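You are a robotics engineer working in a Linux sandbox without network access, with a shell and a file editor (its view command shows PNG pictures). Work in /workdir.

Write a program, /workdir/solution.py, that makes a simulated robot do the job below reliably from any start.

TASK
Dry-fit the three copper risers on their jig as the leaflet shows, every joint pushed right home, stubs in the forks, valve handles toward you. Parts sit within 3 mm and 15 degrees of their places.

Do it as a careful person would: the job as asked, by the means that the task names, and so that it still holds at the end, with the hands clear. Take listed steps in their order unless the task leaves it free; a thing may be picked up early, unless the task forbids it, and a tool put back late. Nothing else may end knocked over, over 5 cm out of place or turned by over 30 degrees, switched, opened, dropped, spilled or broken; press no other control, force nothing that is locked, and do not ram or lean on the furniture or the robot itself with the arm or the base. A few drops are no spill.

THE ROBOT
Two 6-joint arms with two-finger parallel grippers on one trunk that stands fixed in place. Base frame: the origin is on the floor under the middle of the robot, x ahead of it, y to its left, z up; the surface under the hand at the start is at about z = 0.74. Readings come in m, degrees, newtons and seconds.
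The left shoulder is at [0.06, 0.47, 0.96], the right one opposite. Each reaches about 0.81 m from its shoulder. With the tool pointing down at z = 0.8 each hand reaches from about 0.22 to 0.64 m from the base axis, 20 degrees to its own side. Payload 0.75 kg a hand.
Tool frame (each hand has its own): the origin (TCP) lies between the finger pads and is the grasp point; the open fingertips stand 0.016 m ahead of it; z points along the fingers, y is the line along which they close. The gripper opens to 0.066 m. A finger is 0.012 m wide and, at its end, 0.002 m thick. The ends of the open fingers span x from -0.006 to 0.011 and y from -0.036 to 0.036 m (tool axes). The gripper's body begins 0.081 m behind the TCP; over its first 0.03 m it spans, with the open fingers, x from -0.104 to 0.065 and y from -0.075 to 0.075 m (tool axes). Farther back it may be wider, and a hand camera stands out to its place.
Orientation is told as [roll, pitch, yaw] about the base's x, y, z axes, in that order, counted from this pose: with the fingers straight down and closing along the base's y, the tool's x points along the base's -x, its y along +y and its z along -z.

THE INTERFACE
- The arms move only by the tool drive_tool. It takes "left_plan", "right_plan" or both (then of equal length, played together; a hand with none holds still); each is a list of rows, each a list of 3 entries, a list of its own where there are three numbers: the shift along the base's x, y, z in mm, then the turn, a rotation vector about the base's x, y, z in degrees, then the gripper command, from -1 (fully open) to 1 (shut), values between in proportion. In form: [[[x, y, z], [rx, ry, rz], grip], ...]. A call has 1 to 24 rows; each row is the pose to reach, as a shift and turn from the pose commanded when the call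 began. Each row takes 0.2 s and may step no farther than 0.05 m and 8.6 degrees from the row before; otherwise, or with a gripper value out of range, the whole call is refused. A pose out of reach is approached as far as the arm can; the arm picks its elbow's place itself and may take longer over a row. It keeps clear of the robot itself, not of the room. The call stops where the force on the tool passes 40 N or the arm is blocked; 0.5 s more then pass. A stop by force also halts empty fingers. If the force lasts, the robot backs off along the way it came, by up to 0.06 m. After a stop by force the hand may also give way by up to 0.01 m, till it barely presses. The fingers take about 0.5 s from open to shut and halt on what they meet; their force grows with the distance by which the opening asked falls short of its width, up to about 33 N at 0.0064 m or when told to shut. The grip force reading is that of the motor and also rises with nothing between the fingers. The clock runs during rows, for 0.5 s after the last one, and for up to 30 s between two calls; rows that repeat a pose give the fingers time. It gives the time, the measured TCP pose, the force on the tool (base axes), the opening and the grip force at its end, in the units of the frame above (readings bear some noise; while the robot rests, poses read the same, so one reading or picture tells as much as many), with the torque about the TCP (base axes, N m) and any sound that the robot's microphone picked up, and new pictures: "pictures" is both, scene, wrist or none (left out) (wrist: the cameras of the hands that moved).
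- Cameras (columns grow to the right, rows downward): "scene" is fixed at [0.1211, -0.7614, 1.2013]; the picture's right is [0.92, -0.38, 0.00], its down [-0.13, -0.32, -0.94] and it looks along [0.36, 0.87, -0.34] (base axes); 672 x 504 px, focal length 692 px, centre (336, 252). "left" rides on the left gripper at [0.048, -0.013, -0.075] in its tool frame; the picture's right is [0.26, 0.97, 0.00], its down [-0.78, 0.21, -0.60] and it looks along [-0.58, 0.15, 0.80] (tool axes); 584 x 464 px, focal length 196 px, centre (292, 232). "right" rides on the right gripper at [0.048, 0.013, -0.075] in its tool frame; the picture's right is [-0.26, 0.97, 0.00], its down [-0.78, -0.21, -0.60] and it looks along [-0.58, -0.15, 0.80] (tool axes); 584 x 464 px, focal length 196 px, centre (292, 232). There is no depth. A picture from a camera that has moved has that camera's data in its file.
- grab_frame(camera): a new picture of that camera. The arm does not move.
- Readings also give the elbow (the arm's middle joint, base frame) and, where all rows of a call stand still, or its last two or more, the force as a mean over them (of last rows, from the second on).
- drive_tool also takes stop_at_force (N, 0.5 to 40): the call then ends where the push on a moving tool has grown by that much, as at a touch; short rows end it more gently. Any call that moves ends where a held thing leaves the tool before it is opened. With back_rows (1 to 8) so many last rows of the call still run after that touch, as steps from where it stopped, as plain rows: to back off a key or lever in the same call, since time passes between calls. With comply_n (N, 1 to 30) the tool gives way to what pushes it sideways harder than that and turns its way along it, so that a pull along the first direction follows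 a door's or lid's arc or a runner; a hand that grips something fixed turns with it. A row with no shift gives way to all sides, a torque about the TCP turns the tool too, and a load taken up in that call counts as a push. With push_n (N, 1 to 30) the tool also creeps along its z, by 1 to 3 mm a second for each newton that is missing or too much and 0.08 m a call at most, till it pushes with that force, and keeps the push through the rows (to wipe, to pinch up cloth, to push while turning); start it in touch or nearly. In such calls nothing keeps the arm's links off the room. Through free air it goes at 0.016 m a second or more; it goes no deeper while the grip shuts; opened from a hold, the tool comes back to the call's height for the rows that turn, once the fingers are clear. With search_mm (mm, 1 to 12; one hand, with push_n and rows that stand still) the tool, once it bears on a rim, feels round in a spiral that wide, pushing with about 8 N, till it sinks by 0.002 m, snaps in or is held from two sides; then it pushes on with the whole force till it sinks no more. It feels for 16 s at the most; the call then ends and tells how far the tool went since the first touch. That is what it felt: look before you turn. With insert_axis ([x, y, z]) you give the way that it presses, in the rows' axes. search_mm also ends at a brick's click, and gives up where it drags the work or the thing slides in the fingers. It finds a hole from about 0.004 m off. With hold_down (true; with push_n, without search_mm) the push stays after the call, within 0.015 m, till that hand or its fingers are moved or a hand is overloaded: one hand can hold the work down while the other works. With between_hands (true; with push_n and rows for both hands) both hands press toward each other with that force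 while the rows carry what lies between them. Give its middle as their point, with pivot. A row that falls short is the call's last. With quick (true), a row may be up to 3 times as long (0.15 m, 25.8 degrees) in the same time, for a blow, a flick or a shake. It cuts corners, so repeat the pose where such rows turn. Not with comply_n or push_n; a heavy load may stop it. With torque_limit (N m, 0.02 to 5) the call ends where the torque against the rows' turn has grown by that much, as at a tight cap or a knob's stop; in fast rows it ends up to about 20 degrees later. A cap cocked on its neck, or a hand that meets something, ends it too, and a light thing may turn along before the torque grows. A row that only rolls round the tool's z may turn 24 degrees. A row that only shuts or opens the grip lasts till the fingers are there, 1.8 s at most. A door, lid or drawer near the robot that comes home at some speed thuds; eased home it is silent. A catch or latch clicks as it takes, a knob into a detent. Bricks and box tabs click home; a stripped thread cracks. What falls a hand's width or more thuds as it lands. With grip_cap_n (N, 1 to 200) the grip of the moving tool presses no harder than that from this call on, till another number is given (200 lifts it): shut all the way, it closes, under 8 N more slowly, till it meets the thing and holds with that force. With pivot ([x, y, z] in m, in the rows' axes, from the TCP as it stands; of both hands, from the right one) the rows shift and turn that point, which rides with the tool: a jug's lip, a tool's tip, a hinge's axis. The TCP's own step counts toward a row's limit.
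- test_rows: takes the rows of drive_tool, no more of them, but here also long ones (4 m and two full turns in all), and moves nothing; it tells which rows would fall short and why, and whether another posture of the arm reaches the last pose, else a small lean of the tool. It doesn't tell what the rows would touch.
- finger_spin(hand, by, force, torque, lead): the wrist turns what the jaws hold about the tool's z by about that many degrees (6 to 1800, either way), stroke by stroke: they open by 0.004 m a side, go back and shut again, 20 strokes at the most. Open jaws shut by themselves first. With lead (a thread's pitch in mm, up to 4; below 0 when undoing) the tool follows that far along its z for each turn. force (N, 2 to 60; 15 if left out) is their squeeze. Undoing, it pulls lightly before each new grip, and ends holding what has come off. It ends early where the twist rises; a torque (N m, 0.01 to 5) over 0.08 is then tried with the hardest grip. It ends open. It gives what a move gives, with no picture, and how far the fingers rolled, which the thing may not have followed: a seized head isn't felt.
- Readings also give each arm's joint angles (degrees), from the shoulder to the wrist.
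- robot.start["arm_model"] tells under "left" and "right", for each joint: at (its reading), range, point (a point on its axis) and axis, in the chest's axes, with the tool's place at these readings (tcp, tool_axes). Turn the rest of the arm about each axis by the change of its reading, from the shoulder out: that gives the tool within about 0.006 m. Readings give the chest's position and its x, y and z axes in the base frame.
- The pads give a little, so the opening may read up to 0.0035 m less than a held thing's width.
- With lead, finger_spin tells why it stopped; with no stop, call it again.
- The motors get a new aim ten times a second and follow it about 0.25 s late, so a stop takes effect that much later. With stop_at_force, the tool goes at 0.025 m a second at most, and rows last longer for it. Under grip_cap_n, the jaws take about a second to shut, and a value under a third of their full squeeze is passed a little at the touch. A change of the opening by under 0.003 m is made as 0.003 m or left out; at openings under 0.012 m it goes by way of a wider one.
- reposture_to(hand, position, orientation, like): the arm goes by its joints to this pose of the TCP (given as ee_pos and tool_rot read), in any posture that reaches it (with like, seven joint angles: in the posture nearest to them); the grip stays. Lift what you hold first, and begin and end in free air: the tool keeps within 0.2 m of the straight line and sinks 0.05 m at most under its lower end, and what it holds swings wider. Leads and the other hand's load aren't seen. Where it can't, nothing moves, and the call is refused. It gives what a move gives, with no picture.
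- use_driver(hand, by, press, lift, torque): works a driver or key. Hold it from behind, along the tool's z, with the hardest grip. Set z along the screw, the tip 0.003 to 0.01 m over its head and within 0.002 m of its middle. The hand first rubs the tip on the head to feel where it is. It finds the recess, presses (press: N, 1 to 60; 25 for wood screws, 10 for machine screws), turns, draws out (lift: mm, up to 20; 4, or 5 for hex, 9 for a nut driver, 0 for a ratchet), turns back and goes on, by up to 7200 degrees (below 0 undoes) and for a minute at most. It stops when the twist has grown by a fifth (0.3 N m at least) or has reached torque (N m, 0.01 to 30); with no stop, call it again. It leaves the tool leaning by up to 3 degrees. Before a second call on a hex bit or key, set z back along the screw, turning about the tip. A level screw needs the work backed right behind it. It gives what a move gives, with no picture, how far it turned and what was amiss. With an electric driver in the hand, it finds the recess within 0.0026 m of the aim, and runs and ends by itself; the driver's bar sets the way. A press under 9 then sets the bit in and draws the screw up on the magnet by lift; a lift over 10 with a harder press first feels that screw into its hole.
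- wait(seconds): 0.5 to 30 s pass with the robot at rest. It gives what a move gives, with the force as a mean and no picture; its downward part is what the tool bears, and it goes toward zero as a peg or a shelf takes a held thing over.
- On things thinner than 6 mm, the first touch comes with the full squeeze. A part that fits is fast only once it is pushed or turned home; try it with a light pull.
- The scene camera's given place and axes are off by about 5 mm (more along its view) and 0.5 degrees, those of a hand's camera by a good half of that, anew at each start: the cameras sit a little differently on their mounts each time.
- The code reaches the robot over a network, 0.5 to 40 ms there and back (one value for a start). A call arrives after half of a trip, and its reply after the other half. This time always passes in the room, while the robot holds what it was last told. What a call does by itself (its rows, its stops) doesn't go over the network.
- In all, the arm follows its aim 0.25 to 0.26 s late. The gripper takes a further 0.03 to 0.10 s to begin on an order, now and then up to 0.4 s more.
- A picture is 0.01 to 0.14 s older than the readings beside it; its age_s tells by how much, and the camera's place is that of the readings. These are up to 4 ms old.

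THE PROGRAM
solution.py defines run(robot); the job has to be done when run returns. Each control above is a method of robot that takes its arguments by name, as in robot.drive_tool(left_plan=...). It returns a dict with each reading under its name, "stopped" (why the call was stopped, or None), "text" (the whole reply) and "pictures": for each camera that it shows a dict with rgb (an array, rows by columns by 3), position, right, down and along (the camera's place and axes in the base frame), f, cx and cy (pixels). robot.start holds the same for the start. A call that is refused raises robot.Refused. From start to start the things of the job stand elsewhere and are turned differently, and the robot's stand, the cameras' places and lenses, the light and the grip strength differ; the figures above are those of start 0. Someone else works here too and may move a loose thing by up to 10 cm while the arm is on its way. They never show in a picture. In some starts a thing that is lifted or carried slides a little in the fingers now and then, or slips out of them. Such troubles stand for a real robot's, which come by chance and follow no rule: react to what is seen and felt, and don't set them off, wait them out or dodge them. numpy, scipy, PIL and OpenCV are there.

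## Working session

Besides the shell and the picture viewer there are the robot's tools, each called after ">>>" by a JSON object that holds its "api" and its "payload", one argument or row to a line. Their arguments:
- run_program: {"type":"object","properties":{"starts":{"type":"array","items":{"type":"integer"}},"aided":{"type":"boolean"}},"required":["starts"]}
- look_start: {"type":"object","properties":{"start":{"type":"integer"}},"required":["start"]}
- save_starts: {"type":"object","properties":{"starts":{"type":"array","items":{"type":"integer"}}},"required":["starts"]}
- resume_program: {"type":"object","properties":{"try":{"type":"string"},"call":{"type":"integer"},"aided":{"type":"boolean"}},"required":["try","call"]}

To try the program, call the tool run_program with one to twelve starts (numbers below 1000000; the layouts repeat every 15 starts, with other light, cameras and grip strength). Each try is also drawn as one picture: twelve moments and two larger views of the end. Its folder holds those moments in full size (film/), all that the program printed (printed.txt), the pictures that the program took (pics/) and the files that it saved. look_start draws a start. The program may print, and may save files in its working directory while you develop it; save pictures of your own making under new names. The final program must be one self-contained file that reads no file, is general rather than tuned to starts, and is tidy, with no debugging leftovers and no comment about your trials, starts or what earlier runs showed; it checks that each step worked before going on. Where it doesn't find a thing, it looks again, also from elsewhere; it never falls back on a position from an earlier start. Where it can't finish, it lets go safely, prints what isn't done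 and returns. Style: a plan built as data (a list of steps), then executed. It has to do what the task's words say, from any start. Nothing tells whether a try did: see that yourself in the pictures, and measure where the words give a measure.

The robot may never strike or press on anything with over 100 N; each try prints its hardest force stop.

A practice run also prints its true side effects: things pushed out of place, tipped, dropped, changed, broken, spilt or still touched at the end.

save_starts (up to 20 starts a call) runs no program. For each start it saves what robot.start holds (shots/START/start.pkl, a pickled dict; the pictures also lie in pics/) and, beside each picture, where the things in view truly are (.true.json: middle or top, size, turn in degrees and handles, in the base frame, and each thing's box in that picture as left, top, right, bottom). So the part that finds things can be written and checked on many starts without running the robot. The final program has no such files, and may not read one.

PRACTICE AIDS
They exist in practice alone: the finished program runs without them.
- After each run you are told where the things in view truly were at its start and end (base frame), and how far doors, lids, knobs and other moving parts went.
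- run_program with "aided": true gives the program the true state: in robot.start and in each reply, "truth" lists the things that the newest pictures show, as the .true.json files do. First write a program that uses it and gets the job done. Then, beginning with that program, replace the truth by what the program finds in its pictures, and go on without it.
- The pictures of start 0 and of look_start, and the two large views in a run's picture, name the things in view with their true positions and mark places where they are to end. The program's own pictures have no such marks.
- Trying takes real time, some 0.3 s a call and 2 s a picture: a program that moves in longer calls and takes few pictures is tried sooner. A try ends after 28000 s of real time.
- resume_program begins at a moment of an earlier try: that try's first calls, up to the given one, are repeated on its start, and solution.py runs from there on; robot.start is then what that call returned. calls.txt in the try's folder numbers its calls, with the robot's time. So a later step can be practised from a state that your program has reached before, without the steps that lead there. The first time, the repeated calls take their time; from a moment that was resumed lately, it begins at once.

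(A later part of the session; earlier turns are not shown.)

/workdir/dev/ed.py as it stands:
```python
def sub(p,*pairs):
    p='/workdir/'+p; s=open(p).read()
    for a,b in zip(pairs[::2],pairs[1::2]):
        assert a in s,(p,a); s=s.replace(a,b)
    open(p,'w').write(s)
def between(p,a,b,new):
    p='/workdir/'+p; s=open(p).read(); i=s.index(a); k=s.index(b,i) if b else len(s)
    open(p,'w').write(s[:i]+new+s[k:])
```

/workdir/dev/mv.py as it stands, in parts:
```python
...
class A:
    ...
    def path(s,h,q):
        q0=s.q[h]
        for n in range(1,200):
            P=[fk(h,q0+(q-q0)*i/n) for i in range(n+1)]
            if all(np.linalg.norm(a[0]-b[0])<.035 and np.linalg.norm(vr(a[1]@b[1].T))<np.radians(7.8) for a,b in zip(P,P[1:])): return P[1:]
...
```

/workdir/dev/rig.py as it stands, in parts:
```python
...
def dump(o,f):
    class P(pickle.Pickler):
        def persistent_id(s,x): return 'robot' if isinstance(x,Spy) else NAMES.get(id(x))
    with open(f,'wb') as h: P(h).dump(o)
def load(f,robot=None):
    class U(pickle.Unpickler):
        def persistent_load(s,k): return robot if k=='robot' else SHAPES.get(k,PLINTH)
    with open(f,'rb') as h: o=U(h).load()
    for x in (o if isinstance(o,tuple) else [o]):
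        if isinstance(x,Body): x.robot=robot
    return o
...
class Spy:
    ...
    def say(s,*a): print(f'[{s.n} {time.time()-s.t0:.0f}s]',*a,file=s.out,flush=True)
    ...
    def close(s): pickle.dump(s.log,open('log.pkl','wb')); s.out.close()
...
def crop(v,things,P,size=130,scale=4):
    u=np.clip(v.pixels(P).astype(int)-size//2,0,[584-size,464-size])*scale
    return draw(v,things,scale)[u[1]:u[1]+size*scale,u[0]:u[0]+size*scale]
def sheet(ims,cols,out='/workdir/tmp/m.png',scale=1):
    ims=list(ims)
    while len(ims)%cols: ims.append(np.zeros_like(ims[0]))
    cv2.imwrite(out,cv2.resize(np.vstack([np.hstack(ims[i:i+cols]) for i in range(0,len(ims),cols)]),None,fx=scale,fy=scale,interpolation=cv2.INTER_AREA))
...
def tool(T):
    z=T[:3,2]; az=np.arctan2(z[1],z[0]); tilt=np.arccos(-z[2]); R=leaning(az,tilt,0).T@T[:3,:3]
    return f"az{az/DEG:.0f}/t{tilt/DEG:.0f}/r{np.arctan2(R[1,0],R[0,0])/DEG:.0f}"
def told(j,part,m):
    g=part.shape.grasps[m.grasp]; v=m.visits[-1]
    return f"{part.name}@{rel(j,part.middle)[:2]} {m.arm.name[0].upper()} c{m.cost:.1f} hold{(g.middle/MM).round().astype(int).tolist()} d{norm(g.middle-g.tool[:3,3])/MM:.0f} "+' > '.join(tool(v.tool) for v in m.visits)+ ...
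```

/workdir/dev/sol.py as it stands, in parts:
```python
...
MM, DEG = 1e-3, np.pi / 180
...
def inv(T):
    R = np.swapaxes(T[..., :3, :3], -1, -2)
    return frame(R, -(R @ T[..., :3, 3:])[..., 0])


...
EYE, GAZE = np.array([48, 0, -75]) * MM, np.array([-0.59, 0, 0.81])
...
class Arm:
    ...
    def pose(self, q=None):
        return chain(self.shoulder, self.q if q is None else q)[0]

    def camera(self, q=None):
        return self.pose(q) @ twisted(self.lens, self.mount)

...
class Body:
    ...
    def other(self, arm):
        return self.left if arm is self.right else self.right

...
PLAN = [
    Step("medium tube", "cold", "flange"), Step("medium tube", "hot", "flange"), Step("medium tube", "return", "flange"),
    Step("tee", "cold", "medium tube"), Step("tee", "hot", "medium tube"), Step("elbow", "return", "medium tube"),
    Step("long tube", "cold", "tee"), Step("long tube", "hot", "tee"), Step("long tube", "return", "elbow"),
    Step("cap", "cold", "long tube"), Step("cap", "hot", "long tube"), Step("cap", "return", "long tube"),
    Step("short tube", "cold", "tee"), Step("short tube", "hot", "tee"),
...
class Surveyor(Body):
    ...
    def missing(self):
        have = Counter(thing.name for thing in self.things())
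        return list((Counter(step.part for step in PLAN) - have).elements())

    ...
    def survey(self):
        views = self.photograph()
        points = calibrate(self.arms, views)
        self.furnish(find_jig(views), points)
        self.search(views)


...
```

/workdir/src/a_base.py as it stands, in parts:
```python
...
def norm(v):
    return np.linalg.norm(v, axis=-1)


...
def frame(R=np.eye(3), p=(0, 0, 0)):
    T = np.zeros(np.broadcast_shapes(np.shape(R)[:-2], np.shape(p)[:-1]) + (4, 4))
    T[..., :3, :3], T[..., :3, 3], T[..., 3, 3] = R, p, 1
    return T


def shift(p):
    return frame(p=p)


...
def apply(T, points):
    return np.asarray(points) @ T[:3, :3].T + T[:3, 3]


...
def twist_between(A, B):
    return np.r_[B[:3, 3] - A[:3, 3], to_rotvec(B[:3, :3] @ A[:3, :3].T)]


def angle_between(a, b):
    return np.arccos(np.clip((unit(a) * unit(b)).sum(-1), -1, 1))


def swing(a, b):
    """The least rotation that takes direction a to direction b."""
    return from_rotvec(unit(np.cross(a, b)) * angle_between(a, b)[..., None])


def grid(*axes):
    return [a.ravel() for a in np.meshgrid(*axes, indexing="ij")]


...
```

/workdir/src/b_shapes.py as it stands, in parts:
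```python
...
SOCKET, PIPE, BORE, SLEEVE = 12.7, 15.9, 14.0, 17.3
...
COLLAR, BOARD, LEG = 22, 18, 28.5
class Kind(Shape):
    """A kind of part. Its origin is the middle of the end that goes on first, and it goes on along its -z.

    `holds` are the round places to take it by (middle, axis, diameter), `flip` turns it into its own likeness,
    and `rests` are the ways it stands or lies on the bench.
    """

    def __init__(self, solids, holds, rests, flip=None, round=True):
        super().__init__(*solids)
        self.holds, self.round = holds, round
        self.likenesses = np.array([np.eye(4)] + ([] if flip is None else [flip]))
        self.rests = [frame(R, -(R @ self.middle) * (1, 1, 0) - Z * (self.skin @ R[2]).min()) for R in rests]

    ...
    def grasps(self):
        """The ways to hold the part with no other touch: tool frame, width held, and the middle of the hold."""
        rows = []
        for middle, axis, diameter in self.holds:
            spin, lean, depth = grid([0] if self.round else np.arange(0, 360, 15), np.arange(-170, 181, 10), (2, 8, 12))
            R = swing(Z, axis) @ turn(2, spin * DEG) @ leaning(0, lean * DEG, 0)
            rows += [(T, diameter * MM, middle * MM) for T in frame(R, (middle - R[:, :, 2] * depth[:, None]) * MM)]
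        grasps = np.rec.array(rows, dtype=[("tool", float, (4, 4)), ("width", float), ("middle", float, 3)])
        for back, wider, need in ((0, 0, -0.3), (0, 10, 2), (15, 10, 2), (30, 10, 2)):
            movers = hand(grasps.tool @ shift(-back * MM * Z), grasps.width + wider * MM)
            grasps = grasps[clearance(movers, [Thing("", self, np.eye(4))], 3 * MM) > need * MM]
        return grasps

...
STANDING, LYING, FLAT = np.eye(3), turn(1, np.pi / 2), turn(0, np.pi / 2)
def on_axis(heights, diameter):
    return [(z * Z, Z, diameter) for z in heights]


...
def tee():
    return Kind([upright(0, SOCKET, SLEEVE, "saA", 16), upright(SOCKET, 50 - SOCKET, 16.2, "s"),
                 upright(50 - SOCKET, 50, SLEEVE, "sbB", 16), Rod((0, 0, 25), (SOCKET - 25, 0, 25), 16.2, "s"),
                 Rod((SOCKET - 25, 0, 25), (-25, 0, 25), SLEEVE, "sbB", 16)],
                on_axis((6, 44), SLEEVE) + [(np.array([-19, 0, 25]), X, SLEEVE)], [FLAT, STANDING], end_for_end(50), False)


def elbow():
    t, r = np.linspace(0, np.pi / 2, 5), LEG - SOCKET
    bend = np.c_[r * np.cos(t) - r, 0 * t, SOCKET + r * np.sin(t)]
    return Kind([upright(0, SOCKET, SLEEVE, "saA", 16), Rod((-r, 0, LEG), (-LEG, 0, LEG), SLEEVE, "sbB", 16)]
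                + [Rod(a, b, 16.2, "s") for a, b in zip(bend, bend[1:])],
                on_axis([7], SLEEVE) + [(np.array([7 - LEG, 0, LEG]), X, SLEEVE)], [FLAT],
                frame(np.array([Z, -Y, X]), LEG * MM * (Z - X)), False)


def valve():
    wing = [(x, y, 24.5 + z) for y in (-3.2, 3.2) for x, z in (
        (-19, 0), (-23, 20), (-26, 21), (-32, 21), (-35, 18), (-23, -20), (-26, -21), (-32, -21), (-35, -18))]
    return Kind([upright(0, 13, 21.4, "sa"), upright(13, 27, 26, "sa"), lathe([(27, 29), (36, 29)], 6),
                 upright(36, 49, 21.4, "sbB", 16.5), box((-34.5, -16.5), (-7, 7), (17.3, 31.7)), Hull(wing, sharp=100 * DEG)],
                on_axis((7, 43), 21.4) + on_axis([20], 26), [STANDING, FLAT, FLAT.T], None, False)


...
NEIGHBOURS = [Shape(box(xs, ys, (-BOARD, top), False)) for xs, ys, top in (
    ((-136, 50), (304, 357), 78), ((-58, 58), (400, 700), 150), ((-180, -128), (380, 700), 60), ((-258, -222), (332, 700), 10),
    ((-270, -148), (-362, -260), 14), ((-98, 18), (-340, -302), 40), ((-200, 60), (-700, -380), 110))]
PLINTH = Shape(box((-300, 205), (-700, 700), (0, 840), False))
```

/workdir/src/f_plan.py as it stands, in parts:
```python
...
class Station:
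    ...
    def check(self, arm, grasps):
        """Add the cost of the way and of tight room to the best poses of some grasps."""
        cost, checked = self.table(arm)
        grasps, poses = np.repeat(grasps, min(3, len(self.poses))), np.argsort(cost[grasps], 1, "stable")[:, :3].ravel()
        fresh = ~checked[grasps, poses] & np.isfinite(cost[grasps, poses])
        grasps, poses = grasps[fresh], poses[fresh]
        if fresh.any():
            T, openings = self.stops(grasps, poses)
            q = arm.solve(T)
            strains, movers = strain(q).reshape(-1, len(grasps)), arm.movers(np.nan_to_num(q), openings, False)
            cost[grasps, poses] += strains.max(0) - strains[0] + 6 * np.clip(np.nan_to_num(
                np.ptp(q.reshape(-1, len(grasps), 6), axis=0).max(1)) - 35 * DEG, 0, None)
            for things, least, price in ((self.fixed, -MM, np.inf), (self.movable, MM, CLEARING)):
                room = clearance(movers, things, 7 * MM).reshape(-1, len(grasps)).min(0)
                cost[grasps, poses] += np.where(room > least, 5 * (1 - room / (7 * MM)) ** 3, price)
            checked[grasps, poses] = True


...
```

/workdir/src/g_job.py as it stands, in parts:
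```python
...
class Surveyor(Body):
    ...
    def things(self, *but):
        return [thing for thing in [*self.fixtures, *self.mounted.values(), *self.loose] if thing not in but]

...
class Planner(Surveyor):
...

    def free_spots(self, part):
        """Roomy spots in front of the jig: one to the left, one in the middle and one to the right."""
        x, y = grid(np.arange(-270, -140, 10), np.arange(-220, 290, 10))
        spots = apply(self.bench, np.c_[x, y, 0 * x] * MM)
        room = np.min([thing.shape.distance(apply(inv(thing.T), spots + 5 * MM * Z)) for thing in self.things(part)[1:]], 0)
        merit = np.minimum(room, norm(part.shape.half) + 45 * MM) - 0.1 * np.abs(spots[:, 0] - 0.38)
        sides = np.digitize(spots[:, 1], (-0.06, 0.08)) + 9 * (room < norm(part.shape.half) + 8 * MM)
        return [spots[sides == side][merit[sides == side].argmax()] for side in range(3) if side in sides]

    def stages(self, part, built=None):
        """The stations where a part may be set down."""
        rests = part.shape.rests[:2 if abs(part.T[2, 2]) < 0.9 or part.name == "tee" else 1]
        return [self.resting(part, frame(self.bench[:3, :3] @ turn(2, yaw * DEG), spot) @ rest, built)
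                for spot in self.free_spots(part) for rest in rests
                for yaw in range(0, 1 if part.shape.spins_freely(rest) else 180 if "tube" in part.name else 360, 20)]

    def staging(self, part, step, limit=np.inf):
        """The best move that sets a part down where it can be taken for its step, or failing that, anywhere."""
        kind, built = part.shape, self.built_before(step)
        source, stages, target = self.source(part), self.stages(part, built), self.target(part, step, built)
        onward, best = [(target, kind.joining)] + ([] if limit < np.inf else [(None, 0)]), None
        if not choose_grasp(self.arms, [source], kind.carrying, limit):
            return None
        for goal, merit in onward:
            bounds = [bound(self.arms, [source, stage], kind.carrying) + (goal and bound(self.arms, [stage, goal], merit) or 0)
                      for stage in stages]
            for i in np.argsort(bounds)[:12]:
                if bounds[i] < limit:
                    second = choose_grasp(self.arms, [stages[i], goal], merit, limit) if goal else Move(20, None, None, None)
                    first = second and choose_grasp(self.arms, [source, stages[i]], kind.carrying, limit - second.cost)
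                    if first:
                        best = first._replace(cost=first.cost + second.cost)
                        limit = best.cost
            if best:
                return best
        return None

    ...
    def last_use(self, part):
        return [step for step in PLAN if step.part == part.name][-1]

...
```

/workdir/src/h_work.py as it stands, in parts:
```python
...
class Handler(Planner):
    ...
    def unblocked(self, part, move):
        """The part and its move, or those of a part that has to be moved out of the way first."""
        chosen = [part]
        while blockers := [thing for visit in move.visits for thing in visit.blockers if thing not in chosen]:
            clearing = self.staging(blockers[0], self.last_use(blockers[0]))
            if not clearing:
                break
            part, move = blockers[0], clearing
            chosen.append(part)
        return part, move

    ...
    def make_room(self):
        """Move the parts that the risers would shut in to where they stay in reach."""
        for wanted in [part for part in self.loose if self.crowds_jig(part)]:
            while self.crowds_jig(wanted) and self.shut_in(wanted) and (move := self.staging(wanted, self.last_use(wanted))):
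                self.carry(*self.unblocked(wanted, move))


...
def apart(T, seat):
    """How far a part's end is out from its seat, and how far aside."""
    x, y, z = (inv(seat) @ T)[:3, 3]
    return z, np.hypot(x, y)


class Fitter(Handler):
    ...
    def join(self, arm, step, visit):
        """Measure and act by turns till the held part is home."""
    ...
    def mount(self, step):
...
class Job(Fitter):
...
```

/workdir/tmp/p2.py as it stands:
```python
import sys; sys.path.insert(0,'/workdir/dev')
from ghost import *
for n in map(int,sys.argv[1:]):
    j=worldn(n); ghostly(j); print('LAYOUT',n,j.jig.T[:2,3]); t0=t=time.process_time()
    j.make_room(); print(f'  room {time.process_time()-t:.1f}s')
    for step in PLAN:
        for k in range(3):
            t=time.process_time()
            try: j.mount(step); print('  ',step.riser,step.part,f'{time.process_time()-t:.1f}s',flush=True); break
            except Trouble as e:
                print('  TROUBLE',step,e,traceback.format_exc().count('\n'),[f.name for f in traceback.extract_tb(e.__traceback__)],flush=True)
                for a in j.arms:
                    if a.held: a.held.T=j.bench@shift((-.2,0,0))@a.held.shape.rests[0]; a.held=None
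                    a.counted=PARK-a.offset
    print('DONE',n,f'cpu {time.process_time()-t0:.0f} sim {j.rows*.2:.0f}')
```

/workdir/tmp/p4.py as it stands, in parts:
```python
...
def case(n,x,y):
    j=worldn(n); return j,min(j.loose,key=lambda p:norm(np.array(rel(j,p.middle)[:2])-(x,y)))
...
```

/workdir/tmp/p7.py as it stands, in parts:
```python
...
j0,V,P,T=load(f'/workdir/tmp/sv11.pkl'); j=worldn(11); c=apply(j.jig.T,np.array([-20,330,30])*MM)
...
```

```bash
cd /workdir; cat > tmp/e.py <<'E'
import sys; sys.path.insert(0,'/workdir/dev')
from ed import *
sub('src/b_shapes.py','((-136, 50), (304, 357), 78), ((-58, 58), (400, 700), 150), ((-180, -128), (380, 700), 60), ((-258, -222), (332, 700), 10),\n    ((-270',
 '((-136, -10), (304, 357), 78), ((-10, 50), (304, 357), 28), ((-58, 58), (400, 700), 150), ((-180, -128), (380, 700), 60),\n    ((-258, -222), (332, 700), 10), ((-270',
 '''        for middle, axis, diameter in self.holds:
            spin, lean, depth = grid([0] if self.round else np.arange(0, 360, 15), np.arange''','''        for middle, axis, diameter, step in self.holds:
            spin, lean, depth = grid(np.arange(0, 360, 360 if self.round else step), np.arange''',
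 "`holds` are the round places to take it by (middle, axis, diameter), `flip` turns it into its own likeness,\n    and `rests`","`holds` are the places to take it by (middle, axis, width, degrees between grasps round the axis),\n    `flip` turns it into its own likeness, and `rests`",
 "return [(z * Z, Z, diameter) for z in heights]","return [(z * Z, Z, diameter, 15) for z in heights]",
 "(np.array([-19, 0, 25]), X, SLEEVE)","(np.array([-19, 0, 25]), X, SLEEVE, 15)",
 "(np.array([7 - LEG, 0, LEG]), X, SLEEVE)","(np.array([7 - LEG, 0, LEG]), X, SLEEVE, 15)",
 "on_axis((7, 43), 21.4) + on_axis([20], 26), [STANDING","on_axis((7, 43), 21.4) + on_axis([20], 26) + [(np.array([-29, 0, 38]), Z, 6.4, 180)],\n                [STANDING")
sub('src/f_plan.py','(self.fixed, -MM, np.inf)','(self.fixed, -2 * MM, np.inf)')
sub('src/g_job.py','''    def free_spots(self, part):
        """Roomy spots in front of the jig: one to the left, one in the middle and one to the right."""''','''    def free_spots(self, part, shunned):
        """Roomy spots in front of the jig, far from the shunned things: to the left, in the middle and to the right."""''',
'''for thing in self.things(part)[1:]], 0)
''','''for thing in self.things(part)[1:]]
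                      + [norm(spots - thing.middle) - 0.1 for thing in shunned], 0)
''','def stages(self, part, built=None):','def stages(self, part, built=None, shunned=()):','self.free_spots(part)','self.free_spots(part, shunned)',
'def staging(self, part, step, limit=np.inf):','def staging(self, part, step, limit=np.inf, shunned=()):','self.stages(part, built), ','self.stages(part, built, shunned), ')
sub('src/h_work.py','self.last_use(blockers[0]))','self.last_use(blockers[0]), shunned=chosen)')
E
python3 tmp/e.py; python3 build.py; sed -i 's/;$//' tmp/p2.py; export OMP_NUM_THREADS=1; (timeout 3000 python3 tmp/p2.py 4 11 7 9 5 1 2 6 > tmp/o1.txt 2>&1 &) ; (timeout 3000 python3 tmp/p2.py 0 3 8 10 12 13 14 > tmp/o2.txt 2>&1 &) ; sleep 240; cat tmp/o1.txt | grep -v watch
```

```text
LAYOUT 4 [0.6 0. ]
  room 14.5s
    take medium tube@[-138, 173] L c8.9 hold[0, 0, 59] d12 az0/t40/r180 > az-66/t40/r180
   cold medium tube 13.1s
    take medium tube@[-88, 219] L c3.5 hold[0, 0, 38] d8 az40/t40/r-0 > az-84/t40/r-0
   hot medium tube 7.5s
    take medium tube@[-41, 173] L c2.6 hold[0, 0, 45] d2 az-90/t30/r-0 > az0/t30/r-0 STAGE[-270, -20, 15]
    take medium tube@[-270, -20] R c2.4 hold[0, 0, 31] d8 az90/t60/r0 > az78/t60/r0
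   return medium tube 8.5s
    take tee@[-238, -207] R c4.9 hold[0, 0, 6] d12 az-111/t31/r-178 > az110/t60/r0 STAGE[-260, -10, 7]
    take tee@[-260, -10] R c3.5 hold[0, 0, 44] d8 az80/t50/r0 > az60/t50/r-0
   cold tee 7.7s
    take tee@[-223, 171] L c4.0 hold[0, 0, 44] d12 az112/t20/r180 > az-90/t70/r-0
   hot tee 0.7s
    take elbow@[-132, -1] R c9.6 hold[0, 0, 7] d12 az3/t21/r-3 > az-40/t20/r-1 STAGE[-260, -180, -10]
    take elbow@[-260, -180] R c8.1 hold[-22, 0, 28] d12 az-129/t20/r-180 > az70/t90/r-90
   return elbow 1.3s
    take long tube@[-188, -110] L c5.5 hold[0, 0, 61] d12 az-81/t31/r180 > az-10/t31/r168
   cold long tube 3.1s
    take long tube@[-137, -186] R c6.1 hold[0, 0, 89] d12 az-88/t1/r-180 > az-100/t0/r-0 STAGE[-250, -60, -10]
    take long tube@[-250, -60] L c4.6 hold[0, 0, 54] d12 az-100/t20/r-180 > az-0/t20/r179
   hot long tube 4.6s
    take long tube@[67, -171] R c22.0 hold[0, 0, 12] d12 az68/t50/r-0 > az80/t50/r-0 STAGE[-220, -90, -10]
    take long tube@[-220, -90] R c4.2 hold[0, 0, 54] d12 az80/t20/r-180 > az-0/t20/r179
   return long tube 3.5s
    take cap@[-110, -85] R c3.8 hold[0, 0, 11] d12 az-0/t50/r-1 > az0/t40/r180
   cold cap 2.6s
    take cap@[-282, 131] L c3.8 hold[0, 0, 11] d12 az-100/t50/r-0 > az0/t40/r180
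   hot cap 2.0s
    take cap@[-179, 14] R c3.8 hold[0, 0, 11] d12 az10/t50/r-0 > az0/t40/r180
   return cap 2.0s
    take short tube@[-56, 273] L c2.9 hold[0, 0, 32] d8 az60/t40/r-0 > az-42/t40/r-0
   cold short tube 3.2s
    take short tube@[-161, 354] L c10.1 hold[0, 0, 25] d12 az10/t50/r-1 > az-78/t50/r-0
  TROUBLE Step(part='short tube', riser='hot', base='tee') the left arm finds no clear way 10 ['<module>', 'mount', 'go']
    take short tube@[-200, 0] L c2.1 hold[0, 0, 32] d2 az0/t50/r-0 > az-66/t50/r-0
   hot short tube 1.4s
    take blue valve@[-183, 92] L c3.1 hold[0, 0, 20] d2 az23/t11/r179 > az70/t10/r180 STAGE[-240, 80, 7]
    take blue valve@[-240, 80] L c2.9 hold[0, 0, 20] d2 az-95/t50/r-0 > az-15/t50/r-0
   cold blue valve 4.2s
  TROUBLE Step(part='red valve', riser='hot', base='short tube') no hand can take a red valve 12 ['<module>', 'mount', 'fetch', 'next_move']
  TROUBLE Step(part='red valve', riser='hot', base='short tube') no hand can take a red valve 12 ['<module>', 'mount', 'fetch', 'next_move']
  TROUBLE Step(part='red valve', riser='hot', base='short tube') no hand can take a red valve 12 ['<module>', 'mount', 'fetch', 'next_move']
    take arrester@[-187, 290] L c2.0 hold[0, 0, 33] d2 az40/t60/r-0 > az-60/t60/r-0
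   cold arrester 1.1s
    take arrester@[-82, 133] L c2.7 hold[0, 0, 33] d8 az-90/t41/r-0 > az-54/t40/r-0
Traceback (most recent call last):
  File "/workdir/tmp/p2.py", line 9, in <module>
    try: j.mount(step); print('  ',step.riser,step.part,f'{time.process_time()-t:.1f}s',flush=True); break
         ~~~~~~~^^^^^^
  File "/workdir/dev/sol.py", line 1756, in mount
    self.join(arm, step, visit)
    ~~~~~~~~~^^^^^^^^^^^^^^^^^^
  File "/workdir/dev/ghost.py", line 21, in join
    opaque(self.things(part, self.mounted[step.riser, step.base])) + stops[0],
                             ~~~~~~~~~~~~^^^^^^^^^^^^^^^^^^^^^^^
KeyError: ('hot', 'red valve')
```

```bash
cd /workdir; sed -i 's/^for c in \[.*/for c in [(4,56,-34),(4,-161,354),(11,117,211)]:/; /^j0,V/,$d' tmp/p7.py; cat >> tmp/p7.py <<'E'
j,p=case(4,56,-34); print(p.T, np.arctan2(p.T[1,0],p.T[0,0])/DEG, j.bench[2,3]); G=p.shape.grasps; k=G.width<.01; print(k.sum(),[tool(p.T@T) for T in G.tool[k]][:80])
E
OMP_NUM_THREADS=1 timeout 560 python3 tmp/p7.py 2>&1 | sed 's/np.float64//g'; grep -v watch tmp/o2.txt | grep -v "^   [a-z]" | cut -c1-150
```

```text
(4, 56, -34)
(4, -161, 354)
   az39/t40/r179 hold 11.0 d 12 skew 0 [-36.  28. 123.  69.  41.  44.] []
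   az50/t60/r-1 hold 39.0 d 12 skew 0 [ -44.   39.  115.   73.   64. -153.] []
   az60/t59/r-1 hold 39.0 d 12 skew 0 [ -43.   42.  108.   63.   70. -149.] []
   az60/t59/r-1 hold 32.0 d 12 skew 0 [ -43.   43.  108.   63.   70. -150.] []
   az39/t40/r-1 hold 11.0 d 12 skew 0 [ -36.   28.  123.   69.   41. -136.] []
   az50/t60/r-1 hold 11.0 d 12 skew 0 [ -44.   40.  115.   73.   64. -153.] []
   az40/t60/r-1 hold 11.0 d 12 skew 0 [ -44.   38.  122.   85.   60. -158.] []
   az39/t40/r179 hold 18.0 d 12 skew 0 [-36.  29. 123.  71.  41.  43.] []
(11, 117, 211)
   az-20/t51/r0 hold 39.0 d 12 skew 0 [-31.  69.  39.  22.  23. -28.] []
   az-30/t51/r0 hold 39.0 d 12 skew 0 [-29.  68.  41.  -3.  20.   5.] [('P', 5, 2, (-6.0))]
   az-30/t51/r0 hold 11.0 d 12 skew 0 [-29.  69.  41.  -4.  20.   5.] [('P', 5, 2, (-6.0))]
   az-20/t51/r-180 hold 39.0 d 12 skew 0 [-31.  69.  39.  22.  23. 152.] [('P', 3, 0, (-4.5)), ('P', 5, 2, (-6.0))]
   az-30/t51/r0 hold 32.0 d 12 skew 0 [-29.  69.  40.  -4.  20.   5.] [('P', 3, 0, (1.2)), ('P', 5, 2, (-6.0))]
   az-40/t60/r0 hold 39.0 d 12 skew 0 [-25.  67.  49. -75.  13.  82.] [('P', 5, 2, (-10.0)), ('P', 6, 1, (-12.3)), ('P', 7, 2, (-8.0)), ('A', 7, 2, (-0.5))]
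   az-40/t60/r0 hold 39.0 d 8 skew 0 [-25.  69.  47. -71.  14.  78.] [('P', 5, 2, (-7.4)), ('P', 6, 1, (-12.4)), ('P', 7, 2, (-7.8)), ('A', 7, 1, (1.5))]
   az-40/t60/r0 hold 11.0 d 12 skew 0 [-25.  68.  49. -76.  13.  83.] [('P', 5, 2, (-10.0)), ('P', 6, 1, (-14.7)), ('P', 7, 2, (-8.1)), ('A', 7, 2, (-0.4))]
[[-0.29 -0.96 -0.    0.66]
 [ 0.96 -0.29 -0.   -0.02]
 [-0.   -0.    1.    0.74]
 [ 0.    0.    0.    1.  ]] 106.96011856251945 0.7381246951186976
18 ['az-73/t30/r-180', 'az-72/t20/r-179', 'az-72/t10/r-179', 'az11/t0/r-96', 'az106/t10/r-1', 'az106/t20/r-1', 'az107/t30/r-0', 'az107/t40/r-0', 'az107/t60/r-0', 'az107/t70/r-0', 'az107/t70/r180', 'az107/t60/r180', 'az106/t20/r179', 'az106/t10/r179', 'az11/t0/r84', 'az-72/t10/r1', 'az-72/t20/r1', 'az-73/t30/r0']
LAYOUT 0 [0.55 0.  ]
    take red valve@[68, -7] R c7.9 hold[0, 0, 43] d12 az46/t41/r179 > az-165/t40/r-180 STAGE[-180, -210, 6]
  room 32.0s
    take medium tube@[-137, 173] L c4.4 hold[0, 0, 52] d8 az0/t50/r0 > az-90/t50/r-0
    take medium tube@[-88, 219] L c2.9 hold[0, 0, 38] d8 az10/t50/r0 > az-96/t50/r-0
    take medium tube@[-41, 172] L c2.2 hold[0, 0, 45] d2 az0/t50/r-0 > az-120/t50/r-0 STAGE[-270, -90, 15]
    take medium tube@[-270, -90] R c2.0 hold[0, 0, 31] d2 az150/t50/r0 > az90/t50/r0
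    take tee@[-237, -161] R c4.1 hold[0, 0, 44] d12 az-88/t30/r-180 > az90/t60/r0
    take tee@[-247, 65] L c3.8 hold[0, 0, 44] d12 az106/t20/r180 > az-90/t70/r-0
    take elbow@[-178, -14] R c6.4 hold[0, 0, 7] d12 az-160/t9/r-175 > az90/t80/r0
    take long tube@[-112, -66] R c4.7 hold[0, 0, 61] d12 az86/t29/r-180 > az-0/t30/r180
    take long tube@[-156, -108] R c8.2 hold[0, 0, 61] d12 az79/t19/r180 > az48/t31/r-127
    take long tube@[69, -202] R c5.5 hold[0, 0, 54] d12 az5/t10/r87 > az92/t6/r-88
    take cap@[-249, -31] R c3.8 hold[0, 0, 11] d12 az90/t50/r1 > az-0/t40/r180
    take cap@[85, -126] R c4.4 hold[0, 0, 11] d12 az70/t50/r-0 > az14/t41/r-162
    take cap@[99, 160] L c5.4 hold[0, 0, 11] d12 az-30/t30/r0 > az-7/t61/r166
    take short tube@[-78, 280] L c2.6 hold[0, 0, 32] d8 az61/t39/r1 > az-66/t40/r-0
    take short tube@[-193, 337] L c2.9 hold[0, 0, 39] d2 az30/t40/r-1 > az-0/t40/r-0
    take blue valve@[-153, 111] L c5.4 hold[0, 0, 43] d12 az-30/t60/r0 > az0/t60/r-0
    take red valve@[-180, -210] L c4.5 hold[0, 0, 43] d12 az-45/t60/r-0 > az-105/t60/r-0
    take arrester@[-203, 255] L c2.0 hold[0, 0, 33] d2 az70/t60/r0 > az-18/t60/r-0
    take arrester@[-34, 248] L c3.0 hold[0, 0, 42] d8 az60/t50/r1 > az-0/t50/r-0
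DONE 0 cpu 112 sim 832
LAYOUT 3 [ 0.54 -0.05]
  room 15.9s
    take medium tube@[-137, 173] R c3.7 hold[0, 0, 45] d8 az71/t40/r1 > az91/t40/r0
    take medium tube@[-89, 219] L c3.0 hold[0, 0, 38] d8 az1/t60/r0 > az-96/t60/r-0
    take medium tube@[-41, 173] L c2.2 hold[0, 0, 45] d2 az1/t50/r0 > az-130/t50/r-0 STAGE[-270, 70, 14]
    take medium tube@[-270, 70] R c2.0 hold[0, 0, 31] d2 az111/t50/r0 > az91/t50/r0
    take tee@[-174, -217] R c4.0 hold[0, 0, 44] d12 az-85/t31/r-180 > az91/t60/r0
    take tee@[-218, 127] L c3.6 hold[0, 0, 44] d12 az82/t10/r178 > az-90/t80/r-0
    take elbow@[-138, 31] R c9.1 hold[-22, 0, 28] d8 az-12/t1/r-121 > az90/t90/r-90
    take long tube@[-103, -190] R c5.8 hold[0, 0, 54] d12 az91/t19/r-180 > az1/t20/r-180
    take long tube@[-30, -195] R c7.1 hold[0, 0, 61] d12 az95/t19/r-180 > az31/t23/r-148
    take long tube@[69, -219] R c4.7 hold[0, 0, 54] d12 az-104/t0/r-0 > az164/t0/r-16
    take cap@[-240, 14] L c3.9 hold[0, 0, 11] d12 az-100/t50/r-0 > az-7/t40/r171
    take cap@[-280, -52] L c3.9 hold[0, 0, 11] d12 az-120/t50/r-1 > az1/t40/r-180
    take cap@[-271, 180] R c4.2 hold[0, 0, 11] d12 az121/t50/r1 > az1/t40/r-180
    take short tube@[-236, -69] R c2.0 hold[0, 0, 32] d2 az101/t59/r1 > az1/t60/r0
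    take short tube@[-271, 281] L c2.9 hold[0, 0, 25] d12 az-120/t30/r-1 > az-30/t30/r-0
    take blue valve@[-141, 119] L c3.4 hold[0, 0, 20] d8 az21/t10/r7 > az-45/t10/r-1 STAGE[-240, 130, 6]
    take blue valve@[-240, 130] R c2.7 hold[0, 0, 20] d2 az106/t50/r0 > az-15/t50/r0
    take red valve@[-102, -95] R c3.0 hold[0, 0, 20] d2 az6/t50/r-1 > az91/t50/r0 STAGE[-170, -70, 6]
    take red valve@[-170, -70] R c2.7 hold[0, 0, 20] d2 az-45/t50/r-0 > az16/t50/r0
    take arrester@[-186, 325] L c2.0 hold[0, 0, 33] d2 az81/t60/r1 > az-24/t60/r-0
    take arrester@[79, 177] L c2.3 hold[0, 0, 33] d2 az-9/t40/r1 > az-60/t40/r-0
  TROUBLE Step(part='arrester', riser='hot', base='red valve') the left arm finds no clear way 21 ['<module>', 'mount', 'fetch', 'tk', 'take', 'approa
    take arrester@[79, 177] L c2.3 hold[0, 0, 33] d2 az-9/t40/r1 > az-60/t40/r-0
DONE 3 cpu 93 sim 902
LAYOUT 8 [0.54 0.  ]
    take cap@[-125, -59] R c5.9 hold[0, 0, 11] d12 az81/t40/r0 > az91/t40/r0 STAGE[-150, -100, -11]
    take short tube@[73, 13] L c3.6 hold[0, 0, 32] d8 az-49/t39/r-179 > az-90/t40/r180 STAGE[-220, 120, 4]
  room 27.8s
    take medium tube@[-137, 173] L c4.1 hold[0, 0, 45] d8 az1/t40/r1 > az-90/t40/r-0
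    take medium tube@[-89, 219] L c2.7 hold[0, 0, 38] d8 az11/t60/r0 > az-96/t60/r-0
    take medium tube@[-40, 172] L c2.6 hold[0, 0, 45] d2 az139/t1/r178 > az139/t0/r139 STAGE[-150, 30, 14]
    take medium tube@[-150, 30] R c2.4 hold[0, 0, 31] d8 az91/t40/r0 > az91/t40/r0
    take tee@[-251, 242] L c4.1 hold[0, 0, 44] d12 az95/t30/r180 > az-90/t60/r-0
    take arrester@[-204, -74] L c2.4 hold[0, 0, 42] d2 az-110/t30/r179 > az-19/t30/r-180 STAGE[-150, 30, 22]
    take tee@[-227, -193] R c4.5 hold[0, 0, 6] d12 az-87/t30/r-180 > az91/t60/r0 STAGE[-150, -40, 7]
    take tee@[-150, -40] L c3.0 hold[0, 0, 44] d2 az-15/t60/r0 > az-15/t60/r0
    take elbow@[-209, -22] R c5.1 hold[0, 0, 7] d12 az-165/t9/r-177 > az90/t80/r0
```

```bash
cd /workdir; grep -v watch tmp/o2.txt | grep "TROUBLE\|DONE\|Error" | cut -c1-200; cat > dev/trial.py <<'E'
from rig import *
import glob
TN={'medium cut':'medium tube','long cut':'long tube','short cut':'short tube','tee':'tee','elbow':'elbow','end cap':'cap','red-':'red valve','blue-':'blue valve','arrester':'arrester'}
def kind_of(t): return next((v for k,v in TN.items() if k in t['name']),t['name'])
def fact(t): c=np.array(t['centre'])*1e3; return f"{kind_of(t)[:4]}({c[0]:.0f},{c[1]:.0f},{c[2]:.0f} t{t['tilt']} y{t['yaw']:.0f})"
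def facts(j,riser):
    p=j.places[riser,'flange'][:3,3]
    return ' '.join(fact(t) for t in sorted(j.robot.seen,key=lambda t:t['centre'][2]) if abs(t['centre'][1]-p[1])<.025 and abs(t['centre'][0]-p[0]+.05)<.09 and t['centre'][2]>.785)
def near(j,p):
    T=[t for t in j.robot.seen if kind_of(t)==p.name]
    return fact(min(T,key=lambda t:norm(np.array(t['centre'])-p.middle))) if T else ''
def off(j,key):
    p=j.mounted[key]; P=j.places[key]; d=(p.middle-apply(P,p.shape.middle))/MM; w=twist_between(P,p.T)[3:]/DEG
    return f"{key[1][:4]}[{d[0]:.1f} {d[1]:.1f} {d[2]:.1f}|{w[0]:.0f} {w[1]:.0f} {w[2]:.0f}]"
def wrap(name,before=None,after=None):
    f=getattr(Job,name)
    def g(j,*a,**k):
        if before: before(j,*a,**k)
        r=f(j,*a,**k)
        if after: after(j,r,*a,**k)
        return r
    setattr(Job,name,g)
LAST={}
_fit=sol.fit
def fit(views,things,loose,*a,**k):
    r=_fit(views,things,loose,*a,**k); LAST.update(views=views,things=list(things)+[t for t in loose if t not in things],shares=r); return r
sol.fit=fit
def snap(j,tag,P,size=150):
    V=LAST['views']; sheet([crop(v,LAST['things'],P,size,3) for v in V[:4]],min(len(V),4),f'{j.robot.n:04d}_{tag}.jpg')
def sh(): return ' '.join(f'{x:.2f}' for x in LAST['shares'].values())
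def m_after(j,seat,arm,step,pose,doubt):
    part=arm.held; b=(apply(arm.bias,part.T[:3,3])-part.T[:3,3])/MM
    x=None if seat is None else (inv(frame(swing(Z,seat[:3,2]),seat[:3,3]))@part.T)
    G=part.shape.grasps.tool[arm.grasp]; s=twist_between(inv(G),arm.grip)
    j.robot.say('  meas',None if x is None else f'{(x[:3,3]/MM).round(1)} tilt {angle_between(x[:3,2],Z)/DEG:.0f}',sh(),'bias',b.round(1),'slip',(s[:3]/MM).round(1),(s[3:]/DEG).round(),off(j,(step.riser,step.base)),facts(j,step.riser))
    T=part.T; part.T=inv(arm.bias)@T; snap(j,'m',pose[:3,3]); part.T=T
wrap('measure',after=m_after)
wrap('advance',after=lambda j,r,arm,seat,start,out,force,radii=():j.robot.say(f'     push to {out/MM:.1f} {force}N -> {r/MM:.1f} aside {apart(arm.held.T,seat)[1]/MM:.1f}',j.robot.last[arm.name+'_wrist_force']))
wrap('hover',after=lambda j,r,arm,seat,out,lift=0:j.robot.say('     hover',(np.array(apart(arm.held.T,shift(lift*Z)@seat))/MM).round(1)))
wrap('take',before=lambda j,part,m:j.robot.say('take',told(j,part,m)),after=lambda j,r,part,m:j.robot.say('  width',m.arm.width))
def s_before(j,arm,part): LAST['was']=part.T
def s_after(j,r,arm,part):
    d=twist_between(LAST['was'],part.T); j.robot.say('  sight',r,sh(),(d[:3]/MM).round(1),(d[3:]/DEG).round(),(part.middle/MM).round(1),near(j,part)); snap(j,'s',part.middle,200)
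wrap('sights',s_before,s_after)
wrap('set_down',after=lambda j,r,arm,v:j.robot.say('  set down',sh()))
def w_after(j,r,arm,step,visit,spent=()):
    w=j.other(arm).camera()[:3,3]-visit.pose[:3,3]; w0=apply(visit.tool,EYE)-visit.pose[:3,3]
    j.robot.say(f'  watch d{norm(w)/MM:.0f} axis{angle_between(w,visit.pose[:3,2])/DEG:.0f} own{angle_between(w,w0)/DEG:.0f}')
wrap('watch',after=w_after)
def g_after(j,r,keys,views):
    j.robot.say('  gauge',' '.join(f'{off(j,k)}{r[k]:.2f}' for k in keys),facts(j,keys[-1][0])); snap(j,'g',j.mounted[keys[-1]].middle,220)
wrap('gauge',after=g_after)
def checkpoint(j,tag): dump(j,f'cp{j.robot.n:04d}.pkl'); j.robot.say('==',tag,f'clock {j.robot.last["clock"]:.0f} cpu {time.process_time():.0f}')
wrap('mount',after=lambda j,r,step:checkpoint(j,f'{step.riser} {step.part}'))
wrap('survey',after=lambda j,r:checkpoint(j,f'survey jig {j.jig.T[:3,3]/MM} missing {j.missing()}'))
def trial(robot,body,cp=None):
    s=Spy(robot)
    if cp: j=load(cp,s); s.n=int(cp[-8:-4])
    else: j=Job(s)
    try: body(j)
    except Exception: s.say(traceback.format_exc()); checkpoint(j,'crash')
    finally: s.close()
E
cat > solution.py <<'E'
import sys; sys.path.insert(0,'/workdir/dev')
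from trial import *
def body(j):
    j.survey(); j.make_room()
    for step in PLAN: j.mount(step)
def run(robot): trial(robot,body)
E
pkill -f p2.py; python3 -c "
import sys; sys.path.insert(0,'dev'); import trial"
```

```text
DONE 0 cpu 112 sim 832
  TROUBLE Step(part='arrester', riser='hot', base='red valve') the left arm finds no clear way 21 ['<module>', 'mount', 'fetch', 'tk', 'take', 'approach', 'go']
DONE 3 cpu 93 sim 902
```

>>> {"api": "run_program", "payload": {
  "starts": [3,13,8],
  "aided": true
}}

```text
start 3: the program ran to its end; ended at 534 s after 194 calls; force stops 0; side effects: none; picture: runs/028_start3/film.png
truly, at the start (base frame, m): medium cut tube middle [0.408, 0.122, 0.778], turned 90.0 degrees; medium cut tube middle [0.456, 0.168, 0.778], turned 90.0 degrees; medium cut tube middle [0.504, 0.122, 0.778], turned 90.0 degrees; bright copper tee middle [0.328, 0.077, 0.749], turned 174.0 degrees; bright copper tee middle [0.371, -0.265, 0.749], turned -176.0 degrees; bright copper elbow middle [0.407, -0.018, 0.749], turned 154.0 degrees; long cut tube middle [0.614, -0.269, 0.748], turned -14.0 degrees; bright end cap middle [0.275, 0.129, 0.747], turned 118.0 degrees; long cut tube middle [0.514, -0.245, 0.754], turned 35.0 degrees; bright end cap middle [0.266, -0.101, 0.747], turned -153.0 degrees; long cut tube middle [0.442, -0.24, 0.754], turned 0.0 degrees; bright end cap middle [0.305, -0.036, 0.747], turned 60.0 degrees; short cut tube middle [0.275, 0.228, 0.762], turned 177.0 degrees; short cut tube middle [0.309, -0.119, 0.762], turned 50.0 degrees; red-handled ball valve middle [0.443, -0.145, 0.765], turned 122.0 degrees; water hammer arrester middle [0.624, 0.128, 0.78], turned 161.0 degrees
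truly, at the end (base frame, m): medium cut tube middle [0.545, -0.05, 0.8], turned 130.0 degrees; medium cut tube middle [0.545, 0.03, 0.8], turned -6.0 degrees; medium cut tube middle [0.279, 0.019, 0.772], turned -21.0 degrees; bright copper tee middle [0.328, 0.077, 0.749], turned 174.0 degrees; bright copper tee middle [0.371, -0.265, 0.749], turned -176.0 degrees; bright copper elbow middle [0.407, -0.018, 0.749], turned 154.0 degrees; long cut tube middle [0.614, -0.269, 0.748], turned -14.0 degrees; bright end cap middle [0.275, 0.129, 0.747], turned 118.0 degrees; long cut tube middle [0.514, -0.245, 0.754], turned 35.0 degrees; bright end cap middle [0.266, -0.101, 0.747], turned -153.0 degrees; long cut tube middle [0.442, -0.24, 0.754], turned 0.0 degrees; bright end cap middle [0.305, -0.036, 0.747], turned 60.0 degrees; short cut tube middle [0.275, 0.228, 0.762], turned 177.0 degrees; short cut tube middle [0.309, -0.119, 0.762], turned 50.0 degrees; red-handled ball valve middle [0.443, -0.145, 0.765], turned 122.0 degrees; water hammer arrester middle [0.624, 0.128, 0.78], turned 161.0 degrees

start 13: the program ran to its end; ended at 663 s after 262 calls; force stops 0; side effects: none; picture: runs/028_start13/film.png
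truly, at the start (base frame, m): medium cut tube middle [0.458, 0.172, 0.778], turned 90.0 degrees; medium cut tube middle [0.506, 0.218, 0.778], turned 90.0 degrees; medium cut tube middle [0.554, 0.172, 0.778], turned 90.0 degrees; bright copper tee middle [0.346, 0.2, 0.749], turned -167.0 degrees; bright copper tee middle [0.341, -0.194, 0.749], turned 152.0 degrees; bright copper elbow middle [0.435, 0.024, 0.749], turned 132.0 degrees; long cut tube middle [0.632, -0.205, 0.748], turned -8.0 degrees; bright end cap middle [0.409, 0.222, 0.747], turned -89.0 degrees; long cut tube middle [0.54, -0.19, 0.754], turned 0.0 degrees; bright end cap middle [0.392, -0.03, 0.747], turned 126.0 degrees; long cut tube middle [0.492, -0.19, 0.754], turned 0.0 degrees; bright end cap middle [0.33, -0.123, 0.747], turned -115.0 degrees; short cut tube middle [0.467, 0.092, 0.762], turned 131.0 degrees; short cut tube middle [0.353, -0.067, 0.762], turned -70.0 degrees; red-handled ball valve middle [0.442, -0.103, 0.765], turned 82.0 degrees; water hammer arrester middle [0.674, 0.233, 0.78], turned 109.0 degrees
truly, at the end (base frame, m): medium cut tube middle [0.595, 0.08, 0.8], turned 77.0 degrees; medium cut tube middle [0.595, -0.08, 0.797], turned -125.0 degrees; medium cut tube middle [0.595, 0.0, 0.8], turned -1.0 degrees; bright copper tee middle [0.346, 0.2, 0.749], turned -167.0 degrees; bright copper tee middle [0.321, -0.007, 0.749], turned -168.0 degrees; bright copper elbow middle [0.435, 0.024, 0.749], turned 132.0 degrees; long cut tube middle [0.632, -0.205, 0.748], turned -8.0 degrees; bright end cap middle [0.409, 0.222, 0.747], turned -89.0 degrees; long cut tube middle [0.54, -0.19, 0.754], turned 0.0 degrees; bright end cap middle [0.392, -0.03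, 0.747], turned 126.0 degrees; long cut tube middle [0.492, -0.19, 0.754], turned 0.0 degrees; bright end cap middle [0.33, -0.123, 0.747], turned -115.0 degrees; short cut tube middle [0.467, 0.092, 0.762], turned 131.0 degrees; short cut tube middle [0.353, -0.067, 0.762], turned -70.0 degrees; red-handled ball valve middle [0.442, -0.103, 0.765], turned 82.0 degrees; water hammer arrester middle [0.674, 0.233, 0.78], turned 109.0 degrees

start 8: the program ran to its end; ended at 191 s after 74 calls; force stops 0; side effects: none; picture: runs/028_start8/film.png
truly, at the start (base frame, m): medium cut tube middle [0.408, 0.172, 0.778], turned 90.0 degrees; medium cut tube middle [0.456, 0.218, 0.778], turned 90.0 degrees; medium cut tube middle [0.504, 0.172, 0.778], turned 90.0 degrees; bright copper tee middle [0.295, 0.241, 0.749], turned -175.0 degrees; bright copper tee middle [0.319, -0.192, 0.749], turned -177.0 degrees; bright copper elbow middle [0.336, -0.022, 0.749], turned 147.0 degrees; long cut tube middle [0.586, -0.196, 0.748], turned 2.0 degrees; bright end cap middle [0.283, 0.171, 0.747], turned 38.0 degrees; long cut tube middle [0.518, -0.189, 0.754], turned -11.0 degrees; bright end cap middle [0.622, -0.09, 0.747], turned 131.0 degrees; long cut tube middle [0.4, -0.199, 0.748], turned 2.0 degrees; bright end cap middle [0.42, -0.059, 0.747], turned -59.0 degrees; short cut tube middle [0.668, 0.288, 0.762], turned -8.0 degrees; short cut tube middle [0.617, 0.013, 0.762], turned 169.0 degrees; red-handled ball valve middle [0.278, -0.086, 0.765], turned -14.0 degrees; water hammer arrester middle [0.421, 0.094, 0.78], turned 136.0 degrees
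truly, at the end (base frame, m): medium cut tube middle [0.408, 0.172, 0.778], turned 90.0 degrees; medium cut tube middle [0.456, 0.218, 0.778], turned 90.0 degrees; medium cut tube middle [0.504, 0.172, 0.778], turned 90.0 degrees; bright copper tee middle [0.295, 0.241, 0.749], turned -175.0 degrees; bright copper tee middle [0.319, -0.192, 0.749], turned -177.0 degrees; bright copper elbow middle [0.336, -0.022, 0.749], turned 147.0 degrees; long cut tube middle [0.586, -0.196, 0.748], turned 2.0 degrees; bright end cap middle [0.283, 0.171, 0.747], turned 38.0 degrees; long cut tube middle [0.518, -0.189, 0.754], turned -11.0 degrees; bright end cap middle [0.622, -0.09, 0.747], turned 131.0 degrees; long cut tube middle [0.4, -0.199, 0.748], turned 2.0 degrees; bright end cap middle [0.391, -0.115, 0.747], turned -71.0 degrees; short cut tube middle [0.668, 0.288, 0.762], turned -8.0 degrees; short cut tube middle [0.617, 0.013, 0.762], turned 169.0 degrees; red-handled ball valve middle [0.278, -0.086, 0.765], turned -14.0 degrees; water hammer arrester middle [0.421, 0.094, 0.78], turned 136.0 degrees
```

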